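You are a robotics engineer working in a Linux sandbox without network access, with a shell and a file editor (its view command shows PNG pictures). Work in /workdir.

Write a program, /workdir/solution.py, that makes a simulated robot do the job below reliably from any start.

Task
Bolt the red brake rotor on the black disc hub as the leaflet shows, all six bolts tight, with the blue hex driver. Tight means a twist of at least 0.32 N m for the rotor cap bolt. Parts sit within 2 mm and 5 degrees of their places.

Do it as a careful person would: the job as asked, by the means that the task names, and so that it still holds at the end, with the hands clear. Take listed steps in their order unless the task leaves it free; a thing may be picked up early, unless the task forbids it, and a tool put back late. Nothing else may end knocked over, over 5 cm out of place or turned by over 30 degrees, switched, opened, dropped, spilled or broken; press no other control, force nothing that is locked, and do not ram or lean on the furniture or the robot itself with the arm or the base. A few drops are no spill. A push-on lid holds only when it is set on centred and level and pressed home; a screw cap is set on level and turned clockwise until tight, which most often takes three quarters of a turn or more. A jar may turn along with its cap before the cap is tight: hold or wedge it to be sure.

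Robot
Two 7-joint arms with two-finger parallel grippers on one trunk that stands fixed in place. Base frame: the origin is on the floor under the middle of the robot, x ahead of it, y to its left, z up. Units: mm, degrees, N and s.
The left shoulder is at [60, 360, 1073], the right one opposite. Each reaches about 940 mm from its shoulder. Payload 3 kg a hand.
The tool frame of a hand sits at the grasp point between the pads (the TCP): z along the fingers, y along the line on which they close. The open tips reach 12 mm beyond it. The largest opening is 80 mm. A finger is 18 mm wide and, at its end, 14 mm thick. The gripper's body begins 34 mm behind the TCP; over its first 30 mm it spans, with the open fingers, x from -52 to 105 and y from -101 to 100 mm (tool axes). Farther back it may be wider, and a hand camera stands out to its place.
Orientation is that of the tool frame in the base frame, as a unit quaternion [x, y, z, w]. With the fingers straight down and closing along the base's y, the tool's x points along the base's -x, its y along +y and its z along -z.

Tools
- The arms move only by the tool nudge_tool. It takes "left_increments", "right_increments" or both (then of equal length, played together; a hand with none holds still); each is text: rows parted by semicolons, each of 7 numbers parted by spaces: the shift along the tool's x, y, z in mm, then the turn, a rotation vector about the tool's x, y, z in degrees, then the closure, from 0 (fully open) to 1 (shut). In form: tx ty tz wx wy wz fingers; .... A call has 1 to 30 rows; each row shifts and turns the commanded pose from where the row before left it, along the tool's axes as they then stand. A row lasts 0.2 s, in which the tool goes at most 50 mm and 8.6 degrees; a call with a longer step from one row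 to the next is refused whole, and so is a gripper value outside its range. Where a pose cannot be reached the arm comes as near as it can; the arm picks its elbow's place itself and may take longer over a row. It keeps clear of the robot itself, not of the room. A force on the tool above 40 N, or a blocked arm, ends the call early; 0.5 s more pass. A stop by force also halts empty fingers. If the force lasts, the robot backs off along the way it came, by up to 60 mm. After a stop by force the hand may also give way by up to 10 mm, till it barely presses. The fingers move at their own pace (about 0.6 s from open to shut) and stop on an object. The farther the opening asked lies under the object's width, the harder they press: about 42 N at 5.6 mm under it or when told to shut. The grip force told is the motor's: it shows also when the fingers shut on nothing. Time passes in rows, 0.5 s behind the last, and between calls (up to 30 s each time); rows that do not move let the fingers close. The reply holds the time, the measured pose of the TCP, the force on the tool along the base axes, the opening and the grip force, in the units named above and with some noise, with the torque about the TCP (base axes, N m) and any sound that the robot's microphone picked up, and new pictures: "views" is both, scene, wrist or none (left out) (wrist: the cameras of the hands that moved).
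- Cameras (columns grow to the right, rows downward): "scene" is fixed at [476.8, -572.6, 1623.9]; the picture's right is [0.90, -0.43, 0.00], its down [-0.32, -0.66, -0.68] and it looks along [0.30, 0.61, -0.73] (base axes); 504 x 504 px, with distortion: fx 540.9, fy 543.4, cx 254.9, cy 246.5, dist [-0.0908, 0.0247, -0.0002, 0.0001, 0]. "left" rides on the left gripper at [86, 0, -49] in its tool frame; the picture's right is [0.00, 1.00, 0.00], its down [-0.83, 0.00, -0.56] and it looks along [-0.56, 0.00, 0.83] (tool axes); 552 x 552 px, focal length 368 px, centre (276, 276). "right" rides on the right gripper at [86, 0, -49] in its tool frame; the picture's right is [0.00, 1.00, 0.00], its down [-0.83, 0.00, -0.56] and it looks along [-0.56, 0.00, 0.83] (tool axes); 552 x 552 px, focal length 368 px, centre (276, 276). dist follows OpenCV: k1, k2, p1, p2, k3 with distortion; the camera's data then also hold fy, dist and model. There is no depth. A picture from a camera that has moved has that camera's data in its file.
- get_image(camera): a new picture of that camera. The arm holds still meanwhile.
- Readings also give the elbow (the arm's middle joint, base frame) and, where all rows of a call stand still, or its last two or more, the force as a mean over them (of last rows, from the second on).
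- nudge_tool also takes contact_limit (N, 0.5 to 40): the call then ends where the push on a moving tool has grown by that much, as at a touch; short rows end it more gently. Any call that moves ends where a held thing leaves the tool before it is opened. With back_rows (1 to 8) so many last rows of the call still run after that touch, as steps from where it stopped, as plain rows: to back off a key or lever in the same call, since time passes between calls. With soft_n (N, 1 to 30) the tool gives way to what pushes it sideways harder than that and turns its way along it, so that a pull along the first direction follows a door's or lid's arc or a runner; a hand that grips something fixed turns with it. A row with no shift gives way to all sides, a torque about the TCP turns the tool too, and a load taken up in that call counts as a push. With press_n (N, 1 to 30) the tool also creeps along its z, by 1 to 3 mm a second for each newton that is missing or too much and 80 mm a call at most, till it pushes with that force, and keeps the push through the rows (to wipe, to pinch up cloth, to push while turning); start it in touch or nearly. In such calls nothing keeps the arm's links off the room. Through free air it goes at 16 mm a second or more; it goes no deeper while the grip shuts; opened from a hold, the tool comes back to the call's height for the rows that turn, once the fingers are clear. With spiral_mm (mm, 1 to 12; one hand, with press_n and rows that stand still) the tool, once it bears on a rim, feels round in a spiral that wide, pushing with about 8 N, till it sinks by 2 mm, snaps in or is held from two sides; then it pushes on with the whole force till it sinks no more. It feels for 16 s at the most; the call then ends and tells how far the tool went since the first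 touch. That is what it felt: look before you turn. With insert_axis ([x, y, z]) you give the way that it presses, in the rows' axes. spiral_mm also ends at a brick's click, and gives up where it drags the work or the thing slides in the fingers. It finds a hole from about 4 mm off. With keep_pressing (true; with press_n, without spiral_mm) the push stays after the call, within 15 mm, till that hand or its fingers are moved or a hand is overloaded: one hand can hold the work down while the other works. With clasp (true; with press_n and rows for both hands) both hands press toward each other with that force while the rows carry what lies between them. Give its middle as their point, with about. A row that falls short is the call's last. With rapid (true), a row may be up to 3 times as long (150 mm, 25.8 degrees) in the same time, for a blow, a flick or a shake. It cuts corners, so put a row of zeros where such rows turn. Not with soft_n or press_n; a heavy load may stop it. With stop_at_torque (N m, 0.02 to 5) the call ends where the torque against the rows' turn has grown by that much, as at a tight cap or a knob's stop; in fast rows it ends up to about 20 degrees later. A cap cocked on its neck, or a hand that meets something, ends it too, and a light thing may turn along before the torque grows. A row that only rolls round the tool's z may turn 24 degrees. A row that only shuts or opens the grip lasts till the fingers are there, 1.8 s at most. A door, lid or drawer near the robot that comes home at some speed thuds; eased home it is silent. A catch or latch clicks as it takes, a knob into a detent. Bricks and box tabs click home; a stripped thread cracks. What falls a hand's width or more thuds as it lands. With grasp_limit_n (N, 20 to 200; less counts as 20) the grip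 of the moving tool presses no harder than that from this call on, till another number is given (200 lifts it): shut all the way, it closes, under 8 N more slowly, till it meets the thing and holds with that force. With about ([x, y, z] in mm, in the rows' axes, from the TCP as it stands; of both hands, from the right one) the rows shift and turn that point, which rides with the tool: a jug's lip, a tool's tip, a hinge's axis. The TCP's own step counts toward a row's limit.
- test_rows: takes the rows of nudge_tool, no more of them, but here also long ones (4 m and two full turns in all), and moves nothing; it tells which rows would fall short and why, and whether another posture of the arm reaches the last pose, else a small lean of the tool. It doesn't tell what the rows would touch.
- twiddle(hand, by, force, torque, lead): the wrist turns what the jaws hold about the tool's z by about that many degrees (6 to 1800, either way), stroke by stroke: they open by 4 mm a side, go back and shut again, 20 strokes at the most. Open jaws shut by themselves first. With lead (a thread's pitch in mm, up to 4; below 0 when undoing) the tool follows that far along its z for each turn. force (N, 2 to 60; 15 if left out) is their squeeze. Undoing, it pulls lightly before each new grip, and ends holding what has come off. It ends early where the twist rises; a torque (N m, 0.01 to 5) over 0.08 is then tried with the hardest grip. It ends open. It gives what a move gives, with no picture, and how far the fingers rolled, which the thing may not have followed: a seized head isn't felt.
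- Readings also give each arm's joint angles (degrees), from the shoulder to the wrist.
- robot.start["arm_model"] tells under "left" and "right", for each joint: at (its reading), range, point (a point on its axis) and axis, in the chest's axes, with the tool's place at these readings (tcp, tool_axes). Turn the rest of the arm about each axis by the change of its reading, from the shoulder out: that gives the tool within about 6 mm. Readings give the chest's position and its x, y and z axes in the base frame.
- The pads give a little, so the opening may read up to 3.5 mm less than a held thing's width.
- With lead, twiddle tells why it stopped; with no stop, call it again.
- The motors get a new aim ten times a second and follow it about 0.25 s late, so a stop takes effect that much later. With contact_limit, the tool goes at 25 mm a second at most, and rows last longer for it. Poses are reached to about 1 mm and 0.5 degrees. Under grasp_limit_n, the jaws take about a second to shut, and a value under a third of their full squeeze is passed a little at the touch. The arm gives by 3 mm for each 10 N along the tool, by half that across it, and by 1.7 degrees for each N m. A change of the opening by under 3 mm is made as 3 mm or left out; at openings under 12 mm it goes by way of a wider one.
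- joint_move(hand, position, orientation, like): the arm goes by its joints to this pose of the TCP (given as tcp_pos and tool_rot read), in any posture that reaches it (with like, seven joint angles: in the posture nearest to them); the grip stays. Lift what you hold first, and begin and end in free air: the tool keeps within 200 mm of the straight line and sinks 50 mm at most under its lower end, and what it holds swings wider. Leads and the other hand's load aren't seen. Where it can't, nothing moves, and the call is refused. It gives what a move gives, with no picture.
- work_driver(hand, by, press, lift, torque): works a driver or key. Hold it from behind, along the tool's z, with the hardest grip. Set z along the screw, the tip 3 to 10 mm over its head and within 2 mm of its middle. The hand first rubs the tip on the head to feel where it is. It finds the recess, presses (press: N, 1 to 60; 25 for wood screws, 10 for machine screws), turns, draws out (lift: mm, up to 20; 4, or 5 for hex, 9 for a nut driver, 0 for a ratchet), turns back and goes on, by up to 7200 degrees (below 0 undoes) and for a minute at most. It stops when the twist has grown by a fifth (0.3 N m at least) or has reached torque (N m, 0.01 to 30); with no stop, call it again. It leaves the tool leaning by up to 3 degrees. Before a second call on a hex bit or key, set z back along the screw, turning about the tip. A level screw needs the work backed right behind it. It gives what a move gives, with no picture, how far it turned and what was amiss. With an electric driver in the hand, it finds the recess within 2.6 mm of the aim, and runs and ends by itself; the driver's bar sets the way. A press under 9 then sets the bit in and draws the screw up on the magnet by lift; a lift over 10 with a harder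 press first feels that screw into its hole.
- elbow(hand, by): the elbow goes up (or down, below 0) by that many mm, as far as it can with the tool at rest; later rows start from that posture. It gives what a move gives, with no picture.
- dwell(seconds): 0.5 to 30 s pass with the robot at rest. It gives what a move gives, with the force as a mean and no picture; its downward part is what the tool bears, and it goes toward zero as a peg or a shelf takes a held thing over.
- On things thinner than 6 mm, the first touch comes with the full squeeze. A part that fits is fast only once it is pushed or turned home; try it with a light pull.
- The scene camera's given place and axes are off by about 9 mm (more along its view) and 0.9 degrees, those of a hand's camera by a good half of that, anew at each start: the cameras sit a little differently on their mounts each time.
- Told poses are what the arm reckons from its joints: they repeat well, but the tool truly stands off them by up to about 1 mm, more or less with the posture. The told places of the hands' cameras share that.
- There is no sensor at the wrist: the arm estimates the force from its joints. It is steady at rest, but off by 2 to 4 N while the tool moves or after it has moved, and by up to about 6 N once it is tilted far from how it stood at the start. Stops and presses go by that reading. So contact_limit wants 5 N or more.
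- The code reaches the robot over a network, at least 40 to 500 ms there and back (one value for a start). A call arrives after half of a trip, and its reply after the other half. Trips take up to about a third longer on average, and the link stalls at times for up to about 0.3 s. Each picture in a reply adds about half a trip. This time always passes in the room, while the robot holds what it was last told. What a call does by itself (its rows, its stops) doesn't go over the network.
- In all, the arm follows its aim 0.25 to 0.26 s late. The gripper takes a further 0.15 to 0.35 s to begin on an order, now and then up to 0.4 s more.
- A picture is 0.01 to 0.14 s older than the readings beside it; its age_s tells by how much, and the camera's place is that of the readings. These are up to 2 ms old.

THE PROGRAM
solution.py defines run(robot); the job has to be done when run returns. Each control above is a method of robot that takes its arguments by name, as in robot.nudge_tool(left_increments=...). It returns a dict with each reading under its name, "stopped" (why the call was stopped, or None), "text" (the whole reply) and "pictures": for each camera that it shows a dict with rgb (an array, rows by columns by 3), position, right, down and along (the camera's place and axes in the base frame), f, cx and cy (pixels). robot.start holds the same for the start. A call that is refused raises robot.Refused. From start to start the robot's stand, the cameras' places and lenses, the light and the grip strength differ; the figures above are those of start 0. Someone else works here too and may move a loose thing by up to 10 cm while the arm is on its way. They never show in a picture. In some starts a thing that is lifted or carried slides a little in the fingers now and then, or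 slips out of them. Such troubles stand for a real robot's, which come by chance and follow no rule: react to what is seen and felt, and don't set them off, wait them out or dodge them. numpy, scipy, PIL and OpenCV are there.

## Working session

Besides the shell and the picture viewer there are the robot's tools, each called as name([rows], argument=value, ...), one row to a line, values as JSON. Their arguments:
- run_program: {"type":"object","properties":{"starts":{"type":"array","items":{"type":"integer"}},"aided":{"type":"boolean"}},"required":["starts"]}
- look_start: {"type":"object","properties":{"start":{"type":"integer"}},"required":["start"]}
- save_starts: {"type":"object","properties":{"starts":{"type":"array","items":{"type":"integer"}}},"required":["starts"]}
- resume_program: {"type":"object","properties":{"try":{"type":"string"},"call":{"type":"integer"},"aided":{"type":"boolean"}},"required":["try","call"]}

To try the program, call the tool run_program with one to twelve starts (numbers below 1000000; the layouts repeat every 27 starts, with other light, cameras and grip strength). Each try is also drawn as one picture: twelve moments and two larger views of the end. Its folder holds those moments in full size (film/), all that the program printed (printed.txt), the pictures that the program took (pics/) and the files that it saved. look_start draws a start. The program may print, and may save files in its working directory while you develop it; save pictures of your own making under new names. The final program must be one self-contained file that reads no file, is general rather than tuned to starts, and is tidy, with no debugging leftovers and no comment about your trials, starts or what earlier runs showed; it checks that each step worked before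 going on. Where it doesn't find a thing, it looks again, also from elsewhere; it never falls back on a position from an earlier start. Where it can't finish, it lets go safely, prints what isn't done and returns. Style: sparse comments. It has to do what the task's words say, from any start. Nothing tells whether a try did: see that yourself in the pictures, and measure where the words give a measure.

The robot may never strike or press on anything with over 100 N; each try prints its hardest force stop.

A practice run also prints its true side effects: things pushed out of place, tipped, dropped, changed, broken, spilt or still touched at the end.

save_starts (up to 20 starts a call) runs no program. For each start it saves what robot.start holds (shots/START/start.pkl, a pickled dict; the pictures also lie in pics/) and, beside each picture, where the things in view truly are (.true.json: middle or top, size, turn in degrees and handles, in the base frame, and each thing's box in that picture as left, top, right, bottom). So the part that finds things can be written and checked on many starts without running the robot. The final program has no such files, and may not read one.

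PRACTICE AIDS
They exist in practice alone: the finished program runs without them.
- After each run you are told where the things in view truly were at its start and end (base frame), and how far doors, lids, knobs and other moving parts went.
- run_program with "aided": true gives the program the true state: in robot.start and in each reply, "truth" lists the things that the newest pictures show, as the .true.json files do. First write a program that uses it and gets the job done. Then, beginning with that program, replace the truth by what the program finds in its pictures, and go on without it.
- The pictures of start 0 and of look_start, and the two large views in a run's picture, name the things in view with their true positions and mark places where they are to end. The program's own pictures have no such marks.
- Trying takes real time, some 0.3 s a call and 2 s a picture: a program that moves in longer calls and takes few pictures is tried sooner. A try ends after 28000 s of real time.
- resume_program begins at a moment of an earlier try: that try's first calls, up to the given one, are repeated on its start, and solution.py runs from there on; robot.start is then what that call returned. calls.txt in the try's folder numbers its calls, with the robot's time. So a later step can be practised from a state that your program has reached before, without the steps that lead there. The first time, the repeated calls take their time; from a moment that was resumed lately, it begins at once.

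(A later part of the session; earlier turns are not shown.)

```bash
cd /workdir; wc -l dev/*.py | tail -100; cat build.sh; cat dev/a_head.py
```

```text
    64 dev/drop1.py
    27 dev/e1.py
    14 dev/e10.py
    34 dev/e2.py
    21 dev/e3.py
    26 dev/e4.py
    21 dev/e5.py
    20 dev/e6.py
    17 dev/e7.py
    15 dev/e8.py
    27 dev/e9.py
   864 dev/e_job.py
     5 dev/ed.py
     8 dev/h_bolt1.py
    11 dev/h_driver1.py
     2 dev/h_driver2.py
    17 dev/h_rotor0.py
     3 dev/h_rotor1.py
    56 dev/load.py
    16 dev/log.py
    44 dev/m1.py
    25 dev/m2.py
    33 dev/m3.py
    12 dev/m4.py
     8 dev/mont.py
    13 dev/multi.py
    51 dev/off.py
    12 dev/show.py
     8 dev/stop3.py
    19 dev/t1.py
    24 dev/t10.py
    15 dev/t11.py
    11 dev/t12.py
    13 dev/t13.py
    11 dev/t14.py
    10 dev/t15.py
    20 dev/t16.py
    31 dev/t2.py
    21 dev/t20.py
    28 dev/t21.py
    13 dev/t22.py
    12 dev/t23.py
    21 dev/t24.py
    14 dev/t25.py
     8 dev/t26.py
    17 dev/t27.py
    12 dev/t28.py
    58 dev/t3.py
    15 dev/t30.py
    12 dev/t31.py
    22 dev/t32.py
    10 dev/t33.py
    25 dev/t34.py
    44 dev/t35.py
    13 dev/t36.py
    13 dev/t4.py
    26 dev/t40.py
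    13 dev/t41.py
    15 dev/t42.py
    12 dev/t43.py
    18 dev/t44.py
     9 dev/t45.py
     6 dev/t46.py
    10 dev/t47.py
    22 dev/t48.py
    38 dev/t49.py
    12 dev/t5.py
     8 dev/t50.py
    19 dev/t51.py
     6 dev/t52.py
    11 dev/t53.py
    28 dev/t54.py
     7 dev/t55.py
    48 dev/t56.py
    23 dev/t57.py
    15 dev/t58.py
    14 dev/t6.py
    16 dev/t60.py
    47 dev/t61.py
     6 dev/t62.py
    24 dev/t63.py
    37 dev/t64.py
    45 dev/t65.py
    49 dev/t66.py
    19 dev/t67.py
    18 dev/t68.py
    19 dev/t69.py
    11 dev/t7.py
    20 dev/t70.py
    17 dev/t71.py
    12 dev/t72.py
    19 dev/t73.py
    26 dev/t74.py
    11 dev/t75.py
    11 dev/t76.py
    27 dev/t77.py
    13 dev/t8.py
    15 dev/t9.py
    98 dev/z_debug.py
  3714 total
#!/bin/bash
# build.sh [final | extra files]
cd /workdir
if [ "$1" = final ]; then cat dev/{a_head,b_vis,c_parts,d_arm,e_job}.py | grep -v '#D$' > solution.py
else cat dev/{a_head,b_vis,c_parts,d_arm,e_job,z_debug}.py "$@" > solution.py; fi
python3 -c "import ast;ast.parse(open('solution.py').read())" && wc -l solution.py
"""Bolts the brake rotor on the disc hub: the left arm sets the rotor, the right arm fits and drives the bolts."""
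from itertools import islice, product

import cv2
import numpy as np
from scipy.ndimage import map_coordinates
from scipy.optimize import differential_evolution, least_squares
from scipy.spatial.distance import cdist
from scipy.spatial.transform import Rotation

UP = np.array([0.0, 0.0, 1.0])
DOWN = np.diag([-1.0, 1.0, -1.0])


class Trouble(Exception):
    pass


def vec(x=0.0, y=0.0, z=0.0):
    return np.array([x, y, z], float)


def rot(axis, degrees):
    return Rotation.from_euler(axis, degrees, degrees=True).as_matrix()


def spin(vector):
    return Rotation.from_rotvec(vector, degrees=True).as_matrix()


def polar(radius, degrees, z=0.0):
    a = np.radians(degrees)
    return np.stack(np.broadcast_arrays(radius * np.cos(a), radius * np.sin(a), z), -1)


def bearing(v):
    return np.degrees(np.arctan2(v[1], v[0]))


def level(v):
    return np.hypot(v[..., 0], v[..., 1])


def wrap(angle, period=360.0):
    return (angle + period / 2) % period - period / 2


def unit(v):
    return v / (np.linalg.norm(v, axis=-1, keepdims=True) + 1e-9)


class Pose:
    def __init__(self, p, R=np.eye(3)):
        self.p, self.R = np.array(p, float), np.array(R, float)

    def __call__(self, points):
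        return np.asarray(points, float) @ self.R.T + self.p

    def __matmul__(self, other):
        return Pose(self(other.p), self.R @ other.R)

    def inverse(self):
        return Pose(-self.p @ self.R, self.R.T)

    def moved(self, shift, turn=(0, 0, 0)):
        return Pose(self.p + shift, spin(turn) @ self.R)

    @property
    def yaw(self):
        return bearing(self.R[:, 0])

    @property
    def tilt(self):
        return np.degrees(np.arccos(min(1.0, abs(self.R[2, 2]))))


def upright(p, yaw):
    return Pose(p, rot('z', yaw))
```

```bash
cd /workdir; cat dev/e_job.py | head -420
```

```text
# ---------------------------------------------------------------- the job

PLATE = [((-57, 57), (-62, 62), (-400, 400))]
LEAFLET = np.vstack([box([63 + z / 2], range(-270, 151, 15), [z - 48]) for z in range(0, 266, 15)])
SHAPES = {
    'hub': np.vstack([circle(r, vec(z=z)) for r, z in ((5, 15), (9.5, 10), (16, 4), (18, -90))]
                     + [circle(29, vec(z=z)) for z in range(-72, 0, 11)]
                     + [box(np.linspace(-57, 57, 17), np.linspace(-62, 62, 17), [-101]) @ rot('z', -30)]),
    'rotor': np.vstack([circle(r, n=r) for r in (80, 65, 50, 35)]),
    'peg': np.vstack([cylinder(23, -20, -2), circle(12, vec(z=4))]),
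    'rack': box((-7, 7), np.linspace(-82, 82, 25), (0, -10)),
    'bolt': np.vstack([cylinder(4, -HEAD_HEIGHT, 0), cylinder(2.5, -BOLT_LENGTH, -9)]),
    'driver': np.vstack([box(range(-39, 40, 6), (-8, 8), (-9.5, 9.5)), box([0], [0], range(-114, -9, 6))]),
    'block': np.vstack([box(*[range(-16, 17, 8)] * 2, (0, -20)), LEAFLET])}
LOOKOUTS = [(vec(), -10), (vec(0, 110), -40), (vec(0, -110), 30), (vec(100), 10), (vec(-100), 0)]
DRIVING_RANGE = 754.0
RIM_GRIPS = [hand_pose(polar(71.2, a, z), a + side) @ Pose(vec(), spin(lean))
             for z, a, side, lean in product((2, 6, 9.7), range(17, 360, 60), (90, -90), (vec(), *circle(12, n=4)))]
ORDER = (0, 120, 240, 180, 60, 300)
BOLT_GRIPS = [(least, *grip) for least in (8, 4) for grip in ((0, 0), (8, 3.5), (15, 4))]
PECKS, BESIDE = [vec(), vec(), vec(0.7), vec(-0.7)], vec(0, 7)
STARTED, SOCKET, TIP_GAP, SAG = 10.0, 3.2, 0.8, 0.7
WOUND_BACK = 185
GAPE = 17.0
PINCHES = [(0, -5.5), (0, 0), (0, 5.5), (10, 0), (15, 5.5), (22, 5.5), (28, 5.5), (-20, -5.5), (-40, -5.5)]
BOARD_EDGE = np.vstack([box([-70], range(-110, 450, 5), [-RACK_HEIGHT]), box(range(-70, 170, 5), [-110], [-RACK_HEIGHT])])
SHOVES = list(product((0, 12, -12, 25, -25), (0, 3, -3), range(0, 360, 90), (0, 8, 15, 22, 28), (15, -15, 27, -27, 39, -39)))
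FREE_SPOTS = box((45, 30, 60), (-70, -40, -95, -10, 20), [0])
SPIRAL = sorted((vec(1.1 * (i + j / 2), 0.95 * j) for i, j in product(range(-4, 5), repeat=2)), key=level)[:37]
PATIENCE, STEPS = 12, 90


def over_head(head, yaw, pitch, offset):
    """The fingertips end just short of a bolt head's underside; the bolt lies offset toward the camera."""
    R = hand_pose(head, yaw, pitch).R
    depth = HEAD_HEIGHT - TIP_GAP - (9 - offset) * np.sin(np.radians(pitch))
    return Pose(head - UP * depth - R @ vec(offset, 0, FINGERTIP), R)


def seen(name, model, view, guesses, free=FLAT, reaches=(6, 4, 2.5, 2), least=0.45):
    """The model's pose in the picture, fitted from the first guess that leads to a good match, or else the best."""
    best, found = least, None
    for guess in guesses:
        pose = fit(model, [view], guess, free, reaches)
        score = match(model, [view], pose)
        if score >= best:
            best, found = score, pose
        if best > least + 0.12:
            break
    dbg('seen', name, found or pose, best if found else score, 'moved', (found or pose).p - guesses[0].p, 'tried', [g is guess for g in guesses].index(True))  #D
    if not found:
        raise Trouble(f'the {name} is not where it should be')
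    return found


def around(pose):
    return [pose.moved(shift) for shift in sorted(box(*[range(-6, 7, 3)] * 2, [0]), key=level)]


def slid(view, held, droops=(0,)):
    """The poses that a held thing may have come to in the fingers, the nearest first."""
    slides = sorted(box(droops, range(-24, 25, 4), (0, 4, 8, 12, -4)), key=lambda s: np.linalg.norm(s * [3, 1, 1]))
    return [view.tool @ Pose(vec(z=z), spin([x, y, 0])) @ held for x, y, z in slides]


class Job:
    def __init__(self, robot):
        self.left, self.right = Arm(robot, 'left'), Arm(robot, 'right')
        self.at, self.board, self.home, self.first_hole = {}, None, None, None
        self.surveyed = self.mounted = self.inspected = False
        self.slots, self.heights, self.tight = list(SLOTS), [], 0
        self.taken = self.place = self.bolt = self.handle = self.tip = None

    def next_step(self):
        due, started = 3 if self.tight < 3 else 6, len(self.heights)
        driving = self.surveyed and self.tight < due <= started
        if self.right.holds == 'driver':
            return self.tighten if driving and abs(self.handle.p[0]) < 13 else self.return_driver
        if not self.surveyed:
            return self.survey
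        if self.at['driver'].R[2, 2] < 0.94:
            return self.recover_driver
        if not self.mounted:
            return self.mount_rotor if self.room_for_hub(self.at['hub'].p) > -5 else self.move_hub
        if self.right.holds:
            return self.start_bolt
        if driving or abs(wrap(self.at['driver'].yaw - self.home.yaw, 180)) > 20:
            return self.take_driver
        if started + len(self.slots) < 6:
            return self.recover_bolt
        if started < 6:
            return self.take_bolt
        return None if self.inspected else self.inspect

    def heads(self):
        return ([self.at['rack'](slot) + UP * HEAD_HEIGHT for slot in self.slots]
                + [self.hole(number, height) for number, height in enumerate(self.heights)])

    def obstacles(self, *without):
        things = [pose(SHAPES[name]) for name, pose in self.at.items() if name not in without]
        return np.vstack(things + [circle(4, head, 8) for head in self.heads()])

    def room(self, tool, opening, points):
        """The margin by which the hand clears these points and the board, here and on its way."""
        way = [tool.moved(UP * z) for z in ((0,) if tool.tilt < 45 else (0, 30, 60, 90))]
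        body = min(*(hand_clearance(t, points) - 3 for t in way), tool(CORNERS)[:, 2].min() - self.board)
        return min(body - 3, finger_clearance(tool, opening, points) - 1)

    # ------------------------------------------------------------ finding

    def seek(self, name, arm, centre, find, measure):
        """Looks round centre from one side after another, until a close look bears out what was found."""
        views = []
        for shift, roll in LOOKOUTS:
            views.append(arm.look_at(centre + shift, 380, roll))
            guess = find(views, centre + shift)
            pose = guess and measure(guess)
            if pose:
                self.at[name] = pose
                dbg(name, pose)  #D
                return pose
        raise Trouble(f'the {name} was not found')

    def seek_colour(self, name, arm, centre, mark, size, measure):
        def find(views, at):
            return len(views) > 1 and densest(views[-2:], mark, size, vec(at[0], at[1], centre[2]), (240, 240, 72))

        return self.seek(name, arm, centre, find, measure)

    def look_closely(self, p, distance, *without):
        """Four pictures of a point, from the sides where there is room for the hand and nothing is in the way."""
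        arm, others = self.right, self.obstacles(*without)

        def serves(aim):
            tool, sight = arm.vantage(*aim), [((-8, 8), (-8, 8), (0, aim[1] - 20))]
            return self.room(tool, arm.opening, others) > 5 and gap(sight, (tool @ CAMERA).inverse()(others)) > 0

        sides = (filter(serves, ((p, distance + d, roll, pitch) for d in (0, 60, 120) for pitch in (0, 20))) for roll in range(-100, 190, 10))
        aims = [aim for side in sides if (aim := next(side, None))]
        dbg('aims', [a[1:] for a in aims[::3]])  #D
        return [arm.look_at(*aims[i]) for i in np.linspace(0, len(aims) - 1, min(4, len(aims)), dtype=int)]

    def calibrated(self, arm, model, views, guess):
        before = arm.mount.copy()
        pose = fit(model, views, guess, reaches=(8, 5, 3, 2), calibrate=True)
        dbg('cal', arm.mount, [match(model, [v], pose) for v in views])  #D
        if match(model, views, pose) > 0.5:
            return pose
        arm.mount[:] = before

    def locate_rotor(self, arm, centre, distance, turns):
        def measure(guess):
            views = arm.look_round(guess.p, distance, turns)
            guess = densest(views, RED, 30, guess.p, (48, 48, 48))
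            guess = guess and hunt(views, ROTOR_SKETCH, guess.p, 30, 80, 40)
            dbg('hunted', guess)  #D
            if self.board is None or self.mounted:
                return guess and self.calibrated(arm, ROTOR, views, upright(guess.p, guess.yaw))
            if guess:
                facing = sorted(views, key=lambda v: unit(guess.p - v.camera().p) @ guess.R[:, 2])[:2]
                pose = fit(ROTOR, facing, guess, FREE)
                return pose if match(ROTOR, facing, pose) > 0.45 else None

        return self.seek_colour('rotor', arm, centre, RED, 30, measure)

    def locate_rack(self, centre):
        def measure(guess):
            views = self.right.look_round(guess.p, 240, ((0, 15), (-50,), (60,)))
            guess = find_rack(views[0], guess.p, 30, self.board)
            guess = guess and fit(RACK, views[:1], guess, FLAT, (10, 6))
            if 'rack' not in self.at:
                return guess and self.calibrated(self.right, RACK, views, guess)
            pose = guess and fit(RACK, views, guess, FLAT)
            return pose if pose and match(RACK, views, pose) > 0.4 else None

        return self.seek('rack', self.right, centre, lambda views, at: find_rack(views[-1], at, 220, self.board), measure)

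    def locate_driver(self, centre):
        def measure(guess):
            if guess.p[2] > self.board + 80:
                views = self.right.look_round(guess.p, 190, ((70,), (10,)))
                guess = densest(views, BLUE, 15, guess.p, (40, 40, 40)) or guess
                guess = fit(HANDLE, views, hunt(views, DRIVER_SKETCH[:1], guess.p, 25, 0, 100), reaches=(10, 6, 3, 2))
                dbg('handle', guess, match(HANDLE, views, guess))  #D
                if match(HANDLE, views, guess) > 0.5 and abs(guess(TIP)[2] - self.board) < 8:
                    return guess
            views = self.look_closely(guess.p, 220, 'driver')
            guess = densest(views, BLUE, 15, guess.p, (40, 40, 40))
            pose = guess and fit(DRIVER, views, hunt(views, DRIVER_SKETCH, guess.p, 25, 180, 100), FREE)
            dbg('fallen', pose, pose and [match(DRIVER, [view], pose) for view in views])  #D
            return pose if pose and np.mean([match(DRIVER, [view], pose) for view in views]) > 0.45 else None

        return self.seek_colour('driver', self.right, centre, BLUE, 15, measure)

    def locate_bolt(self):
        """Looks for glints on the board and the rotor that are none of the known bolts, then closely at the brightest."""
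        rack, rotor = self.at['rack'], self.at['rotor']
        grid = rack(box(np.arange(-110, 170, 2.5), np.arange(-160, 360, 2.5), np.r_[-24:12:3, 108:117:3]))
        radius = level(grid - rotor.p)
        grid = grid[np.where(grid[:, 2] > rotor.p[2], (radius > 15) & (radius < 82), radius > 70)]
        for head in self.heads():
            grid = grid[level(grid - head) > 9]
        for shift in (vec(), vec(0, -110), vec(0, 130)):
            middle = vec(*(rack.p + rotor.p)[:2] / 2, self.board) + shift
            views = [self.right.look_at(middle, 320, roll) for roll in (-70, -10, 70, 140)]
            for _ in range(2):
                glints = np.sort([view.sample('glint', view.project(grid)) for view in views], 0)[1:].prod(0)
                p = grid[np.argmax(glints)]
                if glints.max() < 0.05 ** 3:
                    break
                score, bolt = fit_loose_bolt(self.look_closely(p, 140), p)
                dbg('glint', p, glints.max() ** (1 / 3), 'score', score, bolt(vec(z=-6.5)), bolt.R[:, 2])  #D
                if score > 8 and all(np.linalg.norm(bolt.p - head) > 7 for head in self.heads()):
                    return bolt
                grid = grid[np.linalg.norm(grid - p, axis=1) > 10]
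        raise Trouble('a bolt was not found')

    def measure_hub(self, arm, guess):
        views = [arm.look_at(guess.p, 170, roll, 8) for roll in (-30, 30)]
        pose, square = fit_hub(views, guess), self.at['rack'].yaw - 30
        pose = upright(pose.p, square + wrap(pose.yaw - square, 60))
        dbg('hub', pose, match(HUB_HOLES, views, pose), match(HUB_BODY, views, pose))  #D
        return pose if match(HUB_HOLES, views, pose) > 0.45 else None

    def locate_hub(self, arm, centre):
        z = self.board + HUB_HEIGHT
        return self.seek('hub', arm, vec(centre[0], centre[1], z - 40),
                         lambda views, at: find_hub(views[-1], at, 130, z), lambda guess: self.measure_hub(arm, guess))

    def locate_assembly(self):
        hub = self.at['hub']
        rotor = self.locate_rotor(self.right, hub.p, 190, ((10, 15), (-60,), (90,), (170,)))
        self.at['rotor'] = upright(rotor.p, hub.yaw + wrap(rotor.yaw - hub.yaw, 60))
        self.at['hub'] = self.at['rotor'].moved(-2 * UP)

    def hub_is_covered(self):
        offset = self.at['rotor'].p - self.at['hub'].p if 'hub' in self.at else vec(np.inf)
        return level(offset) < 90 and offset[2] > -25

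    def survey(self):
        for arm in (self.left, self.right):
            if arm.holds != 'bolt':
                arm.let_go()
            arm.park()
            if not arm.holds:
                arm.open(68)
        if self.mounted:
            self.locate_assembly()
        else:
            rotor = self.locate_rotor(self.left, vec(720, 130, 870), 235, ((0, 12), (-50,), (50,)))
            self.board = self.at.setdefault('peg', rotor).p[2] - PEG_HEIGHT
            self.left.floor = self.right.floor = self.board + HUB_HEIGHT + 38
            self.left.park()
        rack = self.locate_rack(vec(700, -170, self.board))
        driver = self.locate_driver(vec(rack.p[0] + 80, rack.p[1], self.board + 60))
        self.home = self.home or driver
        self.at.setdefault('block', upright(driver(TIP) + UP * BLOCK_HEIGHT, rack.yaw))
        if not self.hub_is_covered():
            self.locate_hub(self.right, self.at['hub'].p if 'hub' in self.at else (rotor.p + rack.p) / 2 + vec(30))
        self.surveyed = True

    # ------------------------------------------------------------ the hub

    def room_for_plate(self, p):
        swing, others = polar(8, bearing(p - self.right.shoulder)), self.obstacles('hub')
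        return min(gap(PLATE, upright(at, self.at['hub'].yaw + 30).inverse()(others)) for at in (p, p + swing))

    def room_for_hub(self, p):
        """The least margin of the hub at p: to the driver's upright reach, the other things and the board's edge."""
        rack = self.at['rack']
        return min(DRIVING_RANGE - level(p - self.right.shoulder), min(level(p - rack(slot)) for slot in SLOTS) - 128,
                   level(p - self.at['block'].p) - 125, rack.inverse()(p)[0] + 42)

    def move_hub(self):
        hub = self.at['hub']
        places = [p for p in hub.p + box(np.arange(-240, 121, 3), np.arange(-150, 151, 3), [0])
                  if DRIVING_RANGE - 50 < level(p - self.right.shoulder) < DRIVING_RANGE]
        margins = [min(self.room_for_hub(p), self.room_for_plate(p) - 5, 10) for p in places]
        margin, place = max(zip(margins, places), key=lambda pair: pair[0] - 0.01 * level(pair[1] - hub.p))
        dbg('place', place, margin)  #D
        if margin < -2:
            raise Trouble('there is no room for the hub within reach')
        corners = [hub.p + (place - hub.p) * share for share in (0.5, vec(1, 0), vec(0, 1))]
        corner = max(corners, key=lambda corner: min(self.room_for_plate(p) for end in (hub.p, place)
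                                                     for p in np.linspace(corner, end, 6, endpoint=False)))
        self.carry_hub(hub, [corner, place])

    def carry_hub(self, hub, stations):
        """The hub is too heavy to pinch, so it hangs by its flange on the heels of the pads."""
        arm, others = self.right, self.obstacles('hub')

        def hook(yaw):
            R = hand_pose(hub.p, yaw, 40).R
            return Pose(hub.p + polar(-13.5, yaw, UNDER_FLANGE - 2.5) - R @ PAD_HEEL, R)

        yaw = max((arm.yaw_at(hub.p, roll) for roll in (0, -20, 20, -40, 40)),
                  key=lambda yaw: min(hand_clearance(hook(yaw), others), 15, arm.spare(hook(yaw).moved(UP * 30))))
        ahead = polar(1, yaw)
        arm.open(80)
        arm.travel(hook(yaw) @ Pose(vec(z=-45)), hold=2)
        hub = seen('hub', FLANGES, arm.look(), [hub], (0, 1, 2), least=0.2)
        grip = hook(yaw)
        if arm.touch(grip, 3, 8):
            raise Trouble('the fingers met the hub')
        arm.settle(grip)
        try:
            arm.open(38)
            unloaded, grip = arm.force[2], grip.moved(3 * ahead)
            arm.go(grip.moved(UP * 2), grip.moved(UP * 28), mm=2, hold=3)
            dbg('borne', unloaded - arm.force[2], arm.width)  #D
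            if arm.width > 46 or unloaded - arm.force[2] < 12:
                raise Trouble('the hub does not hang on the fingers')
            for station in stations:
                if arm.touch(grip.moved(station - hub.p + 21 * ahead + UP * 28), 5, 9, slack=6):
                    raise Trouble('the hub met something')
        finally:
            self.set_hub_down(Pose([*arm.aim.p[:2], grip.p[2]], grip.R), ahead)
        self.at['hub'] = hub.moved(stations[-1] - hub.p)

    def set_hub_down(self, grip, ahead):
        """The hub hangs aslant and lands on its far edge; the hand comes back with it as it rights itself."""
        arm = self.right
        free = grip.moved(-28 * ahead - UP)
        if arm.pose.p[2] > grip.p[2] + 8:
            arm.go(grip.moved(UP * 22), grip.moved(UP * 8 - 24 * ahead), mm=1.5)
        arm.settle(free)
        for _ in range(3):
            if arm.pose.p[2] > free.p[2] + 1.5:
                arm.correct()
                arm.go(free, hold=2)
        arm.open(80)
        if arm.touch(free @ Pose(vec(z=-45)), 4, 7):
            raise Trouble('the fingers do not come free of the hub')

    # ------------------------------------------------------------ the rotor

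    def take_rotor(self, seat):
        """Takes the rotor by its brake track, between two spokes; gives its pose in the hand."""
        arm, rotor, others = self.left, self.at['rotor'], self.obstacles('rotor')

        def merit(grip):
            pick, place = rotor @ grip, seat @ grip
            if not (arm.reaches(pick) and arm.reaches(place)) or lowest_fingertip(pick, 28) < self.board - 1:
                return -np.inf
            room = min(self.room(pick, 28, others), self.room(place, 28, others), 12)
            return room - 0.02 * level(pick.p - arm.shoulder) - grip.p[2] - 2 * grip.tilt - 100 * (room < 0)

        arm.open(28)
        grips = sorted(RIM_GRIPS, key=merit, reverse=True)
        grip = next((g for g in grips if merit(g) > -100 and arm.manages(rotor @ g, seat @ g)), None)
        dbg('grip', grip, grip and merit(grip), merit(grips[0]))  #D
        if not grip:
            raise Trouble('there is no room for the hand at the rotor')
        arm.travel(rotor @ grip.moved(UP * 30), hold=2)
        rotor = seen('rotor', ROTOR, arm.look(), around(rotor), FREE)
        if arm.touch(rotor @ grip, 4, 8):
            raise Trouble('the fingers met the rotor')
        arm.shut('rotor', rotor(circle(80)))
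        arm.go(arm.aim.moved(rotor.R[:, 2] * 20), mm=4)
        return grip.inverse()

    def mount_rotor(self):
        arm, hub = self.left, self.at['hub']
        self.right.park()
        if not self.hub_is_covered():
            hub = self.at['hub'] = self.measure_hub(arm, hub) or self.locate_hub(arm, hub.p)
        if self.room_for_hub(hub.p) < -8:
            raise Trouble('the hub stands badly for the work')
        yaw = self.at['rotor'].yaw
        seat = upright(hub.p + 2 * UP, yaw + wrap(hub.yaw - yaw, 60))
        held = self.take_rotor(seat)
        arm.travel((seat @ held.inverse()).moved(UP * 30), mm=25, degrees=5, hold=2)
        for height in (6, 4.5):
            view = arm.look()
            held = view.tool.inverse() @ seen('rotor', ROTOR, view, slid(view, held, (0, -5, 5)), FREE)
            arm.go((seat @ held.inverse()).moved(UP * height), mm=3, hold=2, contact_limit=7)
        arm.touch((seat @ held.inverse()).moved(-UP * 4), 0.6, 6)
        rest = arm.pose(held.p)[2] - seat.p[2]
        dbg('set', rest, arm.pose @ held)  #D
        if rest > 3.5:
            raise Trouble('the rotor does not come to rest on the hub')
        arm.open(27)
        arm.go(arm.aim.moved(UP * 25), mm=5)
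        views = [arm.look_at(hub.p, 190, roll, 5) for roll in (-30, 30)]
        rotor, cap = fit(ROTOR, views, seat, FREE), fit(CAP, views, hub, (0, 1))
        dbg('mounted', rotor, match(ROTOR, views, rotor), cap, match(CAP, views, cap), hub)  #D
        if match(ROTOR, views, rotor) < 0.45 or np.linalg.norm(rotor.p - cap.p - 2 * UP) > 1.2 or rotor.tilt > 1.5:
            raise Trouble('the rotor is not seated')
        self.at['rotor'], self.mounted = rotor, True
        self.first_hole = min(HOLES, key=lambda a: abs(wrap(hub.yaw + a - self.at['rack'].yaw + 90)))
        arm.park()
        self.locate_assembly()

    # ------------------------------------------------------------ the bolts

    def hole(self, number, height=0.0):
        """A point over one of the holes, that high above the rotor."""
        return self.at['rotor'](polar(HOLE_RADIUS, self.first_hole + ORDER[number], height))

    def see_rotor(self, view):
        self.at['rotor'] = seen('rotor', ROTOR, view, [self.at['rotor']], LEVEL, least=0.4)

    def see_rack(self, view):
        model = RACK + [head_at(slot + UP * HEAD_HEIGHT) for slot in self.slots]
        self.at['rack'] = seen('rack', model, view, around(self.at['rack']), least=0.4)

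    def plan_bolt(self, head, neighbours):
        """How to take this bolt and how to hold it over its hole, clear of everything else."""
        arm, others, hole = self.right, self.obstacles(), self.hole(len(self.heights), STARTED)
        inward = bearing(self.at['rotor'].p - hole)
        for least, pitch, offset in BOLT_GRIPS:
            turns = (180, 170, 190) + (0, 10, -10) * (pitch == 0)
            places = {over_head(hole, inward + turn, pitch, offset): abs(wrap(turn, 180)) for turn in turns}
            picks = [over_head(head, self.at['rack'].yaw + yaw, pitch, offset) for yaw in range(0, 360, 10)
                     if abs(wrap(yaw - 90, 180)) > 15]
            rooms = {p: min(hand_clearance(p.moved(UP * z), others) for z in (0, 15)) for p in picks
                     if arm.reaches(p) and finger_clearance(p, 13.5, neighbours) > 1.9}
            plans = {(pick, place): min(room, 22) - abs(arm.split(pick) - arm.split(place))[6] / 40 - skew / 3
```

```bash
cd /workdir; sed -n 420,870p dev/e_job.py
```

```text
            plans = {(pick, place): min(room, 22) - abs(arm.split(pick) - arm.split(place))[6] / 40 - skew / 3
                     for pick, room in rooms.items() if room > least for place, skew in places.items() if arm.reaches(place)}
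            if plans:
                dbg('plan', pitch, offset, max(rooms.values()), *max(plans, key=plans.get))  #D
                return max(plans, key=plans.get)
        raise Trouble('there is no room for the hand at the rack')

    def take_bolt(self):
        arm, rack = self.right, self.at['rack']
        slot, *others = sorted(self.slots, key=lambda slot: -level(rack(slot) - self.at['hub'].p))
        head = rack(slot) + UP * HEAD_HEIGHT
        neighbours = np.reshape([rack(circle(4, other + UP * 3)) for other in others], (-1, 3))
        pick, self.place = self.plan_bolt(head, neighbours)
        arm.open(13.5)
        arm.travel(pick.moved(UP * 16), hold=2)
        view = arm.look()
        self.see_rack(view)
        self.taken, self.slots = slot, others
        bolt = seen('bolt', HEAD, view, [Pose(self.at['rack'](slot) + UP * HEAD_HEIGHT)], (0, 1), (4, 2))
        pick = pick.moved(bolt.p - head)
        arm.go(pick.moved(UP * 3), mm=4)
        if not arm.touch(pick.moved(-UP * 4.5), 0.7) or abs(arm.pose.p[2] - pick.p[2] + TIP_GAP) > 2:
            raise Trouble('the rack was not felt where it was seen')
        dbg('felt', arm.pose.p - pick.p)  #D
        bolt.p[2] += arm.pose.p[2] - pick.p[2] + TIP_GAP
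        arm.go(Pose([*arm.aim.p[:2], arm.pose.p[2] + TIP_GAP], arm.aim.R))
        arm.shut('bolt', bolt.p)
        self.bolt = Pose(arm.pose.inverse()(bolt.p - UP * SAG) * [1, 0, 1], self.place.R.T)
        arm.go(arm.aim.moved(UP * 13), mm=3)

    def lower_bolt(self, R, mouth, see, depth):
        """Feels the held bolt into the hole at mouth() and lets go of it there; tells whether it went in."""
        arm = self.right

        def tip_at(point):
            return Pose(mouth()(point) + UP * BOLT_LENGTH - R @ self.bolt.p, R)

        def hover(height):
            # Drawn toward the camera, the tip shows against the plain surface round the hole.
            return tip_at(UP * height) @ Pose(vec(1 + Pose(vec(), R).tilt / 3))

        arm.travel(hover(5), mm=30, hold=2)
        flat = tip_at(vec()).p[2]
        for attempt, miss in enumerate(PECKS):
            if attempt:
                # The camera can't tell a bolt that has slid down from one that is off sideways, so its height is felt.
                arm.go(tip_at(UP * 6), tip_at(BESIDE + UP * 6), mm=3)
                if not arm.touch(tip_at(BESIDE - UP * 6), 0.6):
                    break
                flat = arm.pose.p[2]
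                dbg('flat', tip_at(vec()).p[2] - flat, arm.width)  #D
                arm.go(tip_at(BESIDE + UP * 12), hover(12), hover(5.5), mm=4, hold=2)
            view = arm.look()
            see(view)
            self.see_bolt(view, mouth().p[2] + view.tool.p[2] - flat if attempt else None)
            arm.settle(tip_at(miss + UP * 3))
            arm.touch(tip_at(miss - UP * (depth + 3)), 0.6)
            dbg('depth', flat - arm.pose.p[2], arm.pose.p - tip_at(miss).p, self.bolt)  #D
            if flat - arm.pose.p[2] > depth - 1.5:
                arm.open(13.5)
                arm.go(arm.pose.moved(UP * 22), mm=4)
                return True
        arm.go(arm.pose.moved(UP * 8), mm=3)
        return False

    def see_bolt(self, view, tip_height):
        bolt = view.tool @ self.bolt
        if tip_height:
            bolt.p[2] = tip_height + BOLT_LENGTH
        view.hide(bolt(cylinder(3.5, -HEAD_HEIGHT, 0)))
        shanks = [bolt.moved(polar(x, view.tool.yaw)) for x in (0, -2, 2, -4)]
        self.bolt = view.tool.inverse() @ seen('bolt', SHANK, view, shanks, (0, 1), (5, 3, 2), 0.2)
        self.bolt.p[1] /= 2

    def start_bolt(self):
        def mouth():
            hole = self.hole(len(self.heights))
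            return upright(hole, bearing(hole - self.at['rotor'].p))

        if not self.lower_bolt(self.place.R, mouth, self.see_rotor, 3):
            self.return_bolt()
            raise Trouble('the bolt does not enter its hole')
        self.check_bolt()

    def return_bolt(self):
        if self.lower_bolt(self.right.source.R, lambda: self.at['rack'] @ Pose(self.taken), self.see_rack, 6):
            self.slots.append(self.taken)

    def check_bolt(self):
        arm, number = self.right, len(self.heights)
        above = Pose(self.hole(number, STARTED + 22) - self.place.R @ self.bolt.p, self.place.R)
        arm.go(above, hold=2)
        view = arm.look()
        self.see_rotor(view)
        head = self.hole(number, STARTED)
        if level(seen('bolt', RECESS, view, [Pose(head)], (0, 1), (4, 2), 0.35).p - head) > 2.2:
            raise Trouble('the bolt does not stand in its hole')
        self.heights.append(STARTED)

    # ------------------------------------------------------------ the driver

    def see_driver(self, view, free=(0, 1, 2)):
        """Finds the driver in the hand: its handle, its tip, and from both its lean."""
        for _ in range(3):
            handle = seen('driver', HANDLE, view, slid(view, self.handle)[:None if 2 in free else 1], free, least=0.35)
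            tips = [fit(SHAFT, [view], handle @ Pose(TIP + vec(x)), (0, 1), (4, 2)) for x in (0, shaft_end(view, handle))]
            poses = [handle.moved(0, np.degrees(np.cross(unit(tip.p - handle.p), handle.R[:, 2]))) for tip in tips]
            kept, swung = (match(HANDLE, [view], fit(HANDLE, [view], pose, free)) for pose in poses)
            self.handle = view.tool.inverse() @ poses[int(swung > kept + 0.06)]
        self.tip = self.handle(TIP)
        dbg('driver', self.handle, self.tip)  #D

    def take_driver(self):
        """Takes the handle by its middle or, if it leans on something, near an end, to stand it in its block first."""
        arm, driver, others = self.right, self.at['driver'], self.obstacles('driver')

        def merit(grip):
            room = min(hand_clearance(grip, others), 20) + 20 * min(finger_clearance(grip, 40, others), 3)
            return room + arm.split(grip)[6] / 200 - abs(offsets[grip])

        hands = {hand_pose(driver.p, driver.yaw + turn) @ Pose(vec(-x)): x for turn in (0, 180) for x in (0, 26, -26)}
        offsets = {arm.leaned(hand, hand(-TIP)): x for hand, x in hands.items()}
        grip = max(filter(arm.can_roll, offsets), key=merit)
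        self.handle = Pose(vec(offsets[grip]), DOWN)
        arm.open(40)
        arm.travel(arm.leaned(grip.moved(UP * 40), grip.p), hold=2)
        self.at['driver'] = seen('driver', HANDLE, arm.look(), around(driver))
        grip = self.at['driver'] @ driver.inverse() @ grip
        if arm.touch(grip, 5, 8):
            raise Trouble('the fingers met the driver')
        arm.shut('driver', self.at['driver'](TIP))
        tip, self.tip = self.at['driver'](TIP), self.handle(TIP)
        arm.go(*(arm.leaned(grip.moved(UP * z), tip + UP * z) for z in (20, 40, 64)), mm=6, hold=2)
        self.see_driver(arm.look())

    def over_screw(self, point):
        """The hand, wound back for a stroke, with the tip at this point."""
        arm = self.right
        R = hand_pose(point, arm.yaw_at(point, WOUND_BACK)).R
        return arm.leaned(Pose(point - R @ self.tip + UP * 4, R), point).moved(-UP * 4)

    def torque_up(self, slack_width):
        """Turns on in small steps until the handle prises the fingers apart or the twist is high."""
        arm = self.right
        rest = arm.twist
        for _ in range(10):
            if not arm.can_roll(arm.aim @ Pose(vec(), rot('z', 3.5))):
                break
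            arm.roll(3.5, self.tip, 4, after=3)
            if arm.width > slack_width + 0.25 or arm.twist - rest > 0.75:
                return True
        return False

    def draw_bit(self, unwind):
        """A bit under twist sticks in its socket: unwind it first, and pull no harder than a touch."""
        arm = self.right
        for turn in (unwind, 4, -8, 12):
            arm.roll(-turn, self.tip, 6, after=1)
            if not arm.touch(arm.pose.moved(UP * 8), 2, 7):
                return
        raise Trouble('the bit sticks in the bolt')

    def aim_driver(self, number):
        """A picture leaves the driver's depth in the fingers vague, so its tip is set on the rotor between two bolts."""
        arm = self.right

        def look(point, free):
            arm.go(self.over_screw(point), mm=4, hold=2)
            view = arm.look()
            self.see_rotor(view)
            self.see_driver(view, free)

        spot = self.at['rotor'](polar(24, self.first_hole + ORDER[number] + 30))
        arm.go(self.over_screw(arm.aim(self.tip) * [1, 1, 0] + UP * (spot[2] + 18)), mm=4)
        look(spot + UP * 18, (0, 1, 2))
        if not arm.touch(self.over_screw(spot - UP * 7), 1.5):
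            raise Trouble('the driver does not meet the rotor')
        dbg('felt tip', arm.pose(self.tip) - spot)  #D
        self.handle.p[2] += arm.pose(self.tip)[2] - self.hole(number)[2]
        self.tip = self.handle(TIP)
        arm.go(self.over_screw(spot + UP * (STARTED + 4)), mm=4)
        look(self.hole(number, STARTED + 3), (0, 1))
        if abs(self.handle.p[2]) > 6 or self.handle.tilt > 2.5:
            raise Trouble('the driver has slid in the fingers')

    def tighten(self):
        arm, number, sunk = self.right, self.tight, False
        arm.travel(self.over_screw(self.hole(number, 28)), mm=30)
        for _ in range(16):
            before = self.heights[number]
            if not sunk:
                self.aim_driver(number)
                slack_width = arm.width
            goal = self.over_screw(self.hole(number, before + 2.5))
            arm.aim.p[2] = arm.pose.p[2]
            arm.settle(goal)
            angle, step, torque = (300, 20, 0.6) if before > HEAD_HEIGHT + 1.5 else (240, 9, 0.35)
            stopped = arm.roll(angle, self.tip, step, before=[0] * 3, press_n=6, stop_at_torque=torque)
            height = arm.pose(self.tip)[2] + SOCKET - self.hole(number)[2]
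            dbg('stroke', before, height, stopped)  #D
            if stopped and abs(height - HEAD_HEIGHT) < 2.3 and self.torque_up(slack_width):
                self.tight, self.heights[number] = number + 1, HEAD_HEIGHT
                return self.draw_bit(11)
            sunk = 0.15 < before - height < 3.2
            if sunk:
                self.heights[number] = height
            if stopped:
                self.draw_bit(4)
            arm.roll(arm.split(arm.aim)[6] - arm.split(goal)[6], self.tip, 24, before=[0 if stopped else -10.5, 0])
        raise Trouble('the driver does not take the bolt')

    def return_driver(self):
        arm = self.right
        yaw = arm.split(arm.source)[6]
        R = rot('z', yaw + wrap(self.home.yaw - yaw, 180))

        def at(depth):
            tip = self.at['block'].p - UP * depth
            return arm.leaned(Pose(tip, R) @ Pose(-TIP) @ self.handle.inverse(), tip)

        arm.travel(at(-26), mm=30, hold=2)
        view = arm.look()
        self.see_driver(view)
        mouth = seen('block', BLOCK, view, around(self.at['block']))
        for miss in [vec(), *circle(1.2, n=4)]:
            self.at['block'] = mouth.moved(miss)
            arm.settle(at(-3))
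            if not arm.touch(at(6), 1):
                break
            arm.go(at(-3))
        else:
            raise Trouble('the driver does not enter its block')
        arm.go(at(20), at(BLOCK_HEIGHT - 3), mm=4, contact_limit=8)
        arm.touch(at(BLOCK_HEIGHT + 3), 1)
        dbg('stowed', arm.pose(self.tip) - self.at['block'].p)  #D
        arm.open(40)
        arm.go(arm.leaned(arm.aim.moved(UP * 35), arm.aim.p), mm=8)
        self.at['driver'] = self.home

    # ------------------------------------------------------------ fallen things

    def pinches(self, rod, body, spots, others):
        """The grips across a rod that have room, the best first. A rod's origin is its tip."""
        ground, merits = body[:, 2].min(), {}
        others = others[others[:, 2] > ground + 2]
        for spot, skew, (pitch, x) in product(spots, range(-180, 180, 15), PINCHES):
            R = hand_pose(rod.p, bearing(-rod.R[:, 2]) + skew, pitch).R
            pick = Pose(rod(UP * spot) - R @ vec(x, 0, 8.5), R)
            pick.p[2] += max(0, ground + 0.3 - lowest_fingertip(pick, GAPE))
            room = self.room(pick, GAPE, others) if self.right.reaches(pick) else -1
            if room > 0 and self.room(pick, GAPE, body) > 0.5:
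                merits[pick] = min(room, 8) - spots.index(spot) - 3 * abs(R[:, 1] @ rod.R[:, 2]) - abs(pitch) / 20
        return sorted(merits, key=merits.get, reverse=True)

    def stowings(self, rod, picks, others, mouth, depth, leans):
        """Picks, each with a pose of the hand that stands the rod over a hole with its tip free to that depth."""
        for pick in picks:
            held = pick.inverse() @ rod
            x, y, z = -held.R[:, 2]
            ideal = np.degrees(np.arctan2(x, z))
            for lean in leans * int(abs(y) < 0.05 and -95 < ideal < 30):
                turns = (hand_pose(mouth, yaw, ideal - np.sign(ideal) * lean).R for yaw in range(0, 360, 10))
                places = [Pose(mouth - R @ held.p, R) for R in turns]
                rooms = {p: self.room(p.moved(-UP * depth), GAPE, others[level(others - mouth) > 23]) for p in places
                         if lowest_fingertip(p, GAPE) > mouth[2] + depth and self.right.reaches(p) and not self.right.sags(p)}
                yield from ((pick, p) for p in sorted(rooms, key=rooms.get, reverse=True) if rooms[p] > 0)

    def layings(self, rod, body, picks, others):
        """Picks, each with a pose of the hand that lays the rod down in the open, where it can be pinched well."""
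        def slope(pick, pitch):
            return abs(hand_pose(vec(), 0, pitch).R[2] @ pick.R.T @ rod.R[:, 2]) // 0.3

        for pick, pitch in sorted(product(picks, (0, 15, -20, 22, -40)), key=lambda pair: slope(*pair)):
            for spot, yaw in product(FREE_SPOTS, range(0, 360, 30)):
                place = hand_pose(self.at['rack'](spot), yaw, pitch)
                laid = (place @ pick.inverse())(body)
                drop = UP * (self.board - min(laid[:, 2].min(), lowest_fingertip(place, GAPE)))
                place, heading = place.moved(drop), bearing(place.R @ pick.R.T @ -rod.R[:, 2])
                poses = [place] + [hand_pose(place.p, heading + rolled) for rolled in (0, 20, -20)]
                if (all(self.right.reaches(p) and self.room(p, GAPE, others) > 4 for p in poses)
                        and cdist(laid + drop, others).min() > 8 and self.at['rack'].inverse()(laid).min() > -140):
                    yield pick, place

    def shoving(self, body, push, others):
        """An opening and a pose from which one finger can push a small thing that way."""
        ground, way = body[:, 2].min(), bearing(push)
        others = others[(others[:, 2] > ground + 2) & (level(others - body[0]) < 260)]
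        for skew, aside, turn, pitch, y in SHOVES:
            R, opening = hand_pose(push, way + turn + skew, pitch).R, 2 * abs(y) - 10
            start = Pose(body.mean(0) + polar(aside, way + 90) - 11 * unit(push) - R @ vec(0, y, FINGERTIP), R)
            start.p[2] += ground + 1.2 - lowest_fingertip(start, opening)
            if self.room(start.moved(push), opening, others) > 0:
                while finger_clearance(start, opening, body) < 1.5:
                    start.p -= 2 * unit(push)
                stages = (start.moved(push * share) for share in np.linspace(0, 1, 12))
                if all(self.right.reaches(p) and self.room(p, opening, others) > 0 for p in stages):
                    return opening, start

    def shove(self, rod, body, spots, others):
        """Pushes a thing along the ground to where there is more room to pinch it."""
        arm, rack, middle = self.right, self.at['rack'], body.mean(0)
        low = others[abs(others[:, 2] - middle[2] - 8) < 11]

        def is_free(push):
            x, y, _ = rack.inverse()(middle + push)
            return x > -55 and abs(y + 110) > 15 and cdist(np.linspace(middle, middle + push)[:, :2], low[:, :2]).min(initial=9) > 3

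        def merit(push):
            grips = len(self.pinches(rod.moved(push), body + push, spots, others))
            return min(grips, 20) + level(middle + push - self.at['hub'].p) / 8 - level(push) / 10

        pushes = filter(is_free, (polar(length, rack.yaw + way) for length in (25, 55, 100) for way in range(0, 360, 15)))
        for push in sorted(pushes, key=merit, reverse=True):
            opening, start = self.shoving(body, push, others) or (None, None)
            if start and arm.manages(start, start.moved(push)):
                dbg('shove', push, merit(push), opening, start)  #D
                arm.open(opening)
                arm.travel(start @ Pose(vec(z=-25)), hold=2)
                arm.go(start.moved(UP * 3), mm=3, contact_limit=7)
                arm.touch(start.moved(-UP * 4), 0.7)
                arm.go(Pose([*start.p[:2], arm.pose.p[2] + 1.5], start.R))
                arm.go(arm.aim.moved(push), mm=3, contact_limit=8)
                arm.go(arm.aim.moved(-3 * unit(push)), arm.aim.moved(-3 * unit(push)) @ Pose(vec(z=-45)), mm=4)
                return arm.open(68)
        raise Trouble('there is no room for the hand where the part has fallen')

    def pick_up(self, pick, body):
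        arm = self.right
        arm.open(GAPE)
        arm.travel(pick @ Pose(vec(z=-20)), hold=2)
        arm.go(pick.moved(UP * 3), mm=3, contact_limit=7)
        if lowest_fingertip(pick, GAPE) < body[:, 2].min() + 1 and arm.touch(pick.moved(-UP * 3.5), 0.7, slack=0.7):
            dbg('felt', arm.pose.p - pick.p)  #D
            arm.go(Pose([*arm.aim.p[:2], arm.pose.p[2] + 0.4], arm.aim.R))
        else:
            arm.settle(pick)
        arm.shut('fallen part', body)
        if np.ptp(body, axis=0).max() > 50:
            # A long thing may reach under the rotor.
            high = pick.moved(UP * 45)
            out = unit((self.at['rack'](FREE_SPOTS[0]) - pick.p) * [1, 1, 0]) * np.clip(150 - level(body - self.at['hub'].p).min(), 0, 90)
            arm.go(high, high.moved(out), mm=5, contact_limit=8)
        else:
            arm.go(arm.aim @ Pose(vec(z=-20)), mm=4)

    def peck(self, place, depth):
        """Feels the level beside the hole, then pecks round the place until the tip sinks below it."""
        arm, beside = self.right, self.at['rack'].R @ BESIDE
        arm.travel(place.moved(beside + UP * 10), mm=25, hold=2)
        if arm.touch(place.moved(beside - UP * 8), 0.7):
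            dbg('flat', arm.pose.p - place.p)  #D
            place = Pose([*place.p[:2], arm.pose.p[2]], place.R)
            for miss in SPIRAL:
                arm.go(arm.pose.moved(UP * 2.5), place.moved(miss + UP * 2.5), mm=3, hold=1)
                arm.touch(place.moved(miss - UP * depth), 0.7)
                dbg('peck', miss[:2], place.p[2] - arm.pose.p[2])  #D
                if place.p[2] - arm.pose.p[2] > depth / 2:
                    return
        raise Trouble('the hole was not felt')

    def retrieve(self, name, rod, body, spots, *hole):
        """Stands a fallen thing in a hole, or else brings it where that can be done at a later go."""
        arm, others = self.right, np.vstack([self.obstacles(name), self.at['rack'](BOARD_EDGE)])
        picks = self.pinches(rod, body, spots, others)
        stowing = next((plan for plan in islice(self.stowings(rod, picks, others, *hole), 40) if arm.manages(*plan)), None)
        plan = stowing or next((plan for plan in islice(self.layings(rod, body, picks, others), 40) if arm.manages(*plan)), None)
        dbg('retrieve', len(picks), bool(stowing), plan)  #D
        if not plan:
            return self.shove(rod, body, spots, others)
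        pick, place = plan
        self.pick_up(pick, body)
        if stowing:
            self.peck(place, hole[1])
        else:
            arm.travel(place.moved(UP * 10), mm=25, hold=2)
            arm.touch(place.moved(-UP * 4), 1)
        arm.open(GAPE)
        arm.go(arm.pose @ Pose(vec(z=-45)), mm=5)
        arm.open(68)

    def recover_bolt(self):
        bolt, rack = self.locate_bolt(), self.at['rack']
        empty = [slot for slot in SLOTS[::-1] if all(level(slot - other) > 1 for other in self.slots)]
        found = [slot for slot in empty if np.linalg.norm(bolt.p - rack(slot) - UP * HEAD_HEIGHT) < 3]
        if found:
            self.slots += found
        elif np.linalg.norm(bolt.p - self.hole(len(self.heights), STARTED)) < 2.2:
            self.heights.append(STARTED)
        else:
            tip, body = bolt @ Pose(-UP * BOLT_LENGTH), bolt(SHAPES['bolt'])
            self.retrieve('bolt', tip, body, (10.5, 6.5), rack(empty[0]), 4, (0, 5, 9, 13))

    def recover_driver(self):
        driver, block = self.at['driver'], self.at['block']
        self.retrieve('driver', driver @ Pose(TIP), driver(SHAPES['driver']), (50, 35, 70, 20, 10), block.p, 20, (0,))
        self.locate_driver(block.p + vec(-40, 0, 20))

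    # ------------------------------------------------------------ the end

    def inspect(self):
        views = [self.right.look_at(self.at['rotor'].p, 150, roll) for roll in (-30, 60, 150)]
        self.at['rotor'] = fit(ROTOR, views, self.at['rotor'])
        for number in range(6):
            heads = [fit(HEAD, views, Pose(self.hole(number, z)), (0, 1, 2), (4, 2)) for z in (HEAD_HEIGHT, STARTED)]
            head = max(heads, key=lambda head: match(HEAD, views, head))
            self.heights[number] = head.p[2] - self.hole(number)[2]
            dbg('head', number, head.p - self.hole(number), match(HEAD, views, head))  #D
            if match(HEAD, views, head) < 0.3 or self.heights[number] > HEAD_HEIGHT + 1.2:
                self.tight = min(self.tight, number)
        if self.tight < 6:
            raise Trouble('a bolt is not down on the rotor')
        self.inspected = True

    def finish(self):
        left, right = self.left, self.right
        put_back = {'bolt': [self.return_bolt], 'driver': [self.return_driver]}.get(right.holds, [])
        for action in (left.let_go, left.park, *put_back, right.let_go, right.park):
            try:
                action()
            except (Trouble, right.robot.Refused) as trouble:
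                print(f'{action.__name__}: {trouble}')
        if self.inspected:
            print('Done: the rotor is on the hub and its six bolts are tight.')
        elif self.mounted:
            print(f'Not done: {len(self.heights)} of the 6 bolts are in and {self.tight} are tight.')
        else:
            print('Not done: the rotor is not on the hub and no bolt is in.')


def run(robot):
    job, troubles = Job(robot), 0
    for step in islice(iter(job.next_step, None), STEPS):
        try:
            step()
            mark(job, step.__name__)  #D
        except (Trouble, robot.Refused) as trouble:
            print(f'{step.__name__}: {trouble}')
            troubles += 1
            job.surveyed = False
            for arm in (job.left, job.right):
                arm.aim = arm.pose
            failed(job, trouble)  #D
            if troubles == PATIENCE:
                break
    job.finish()
```

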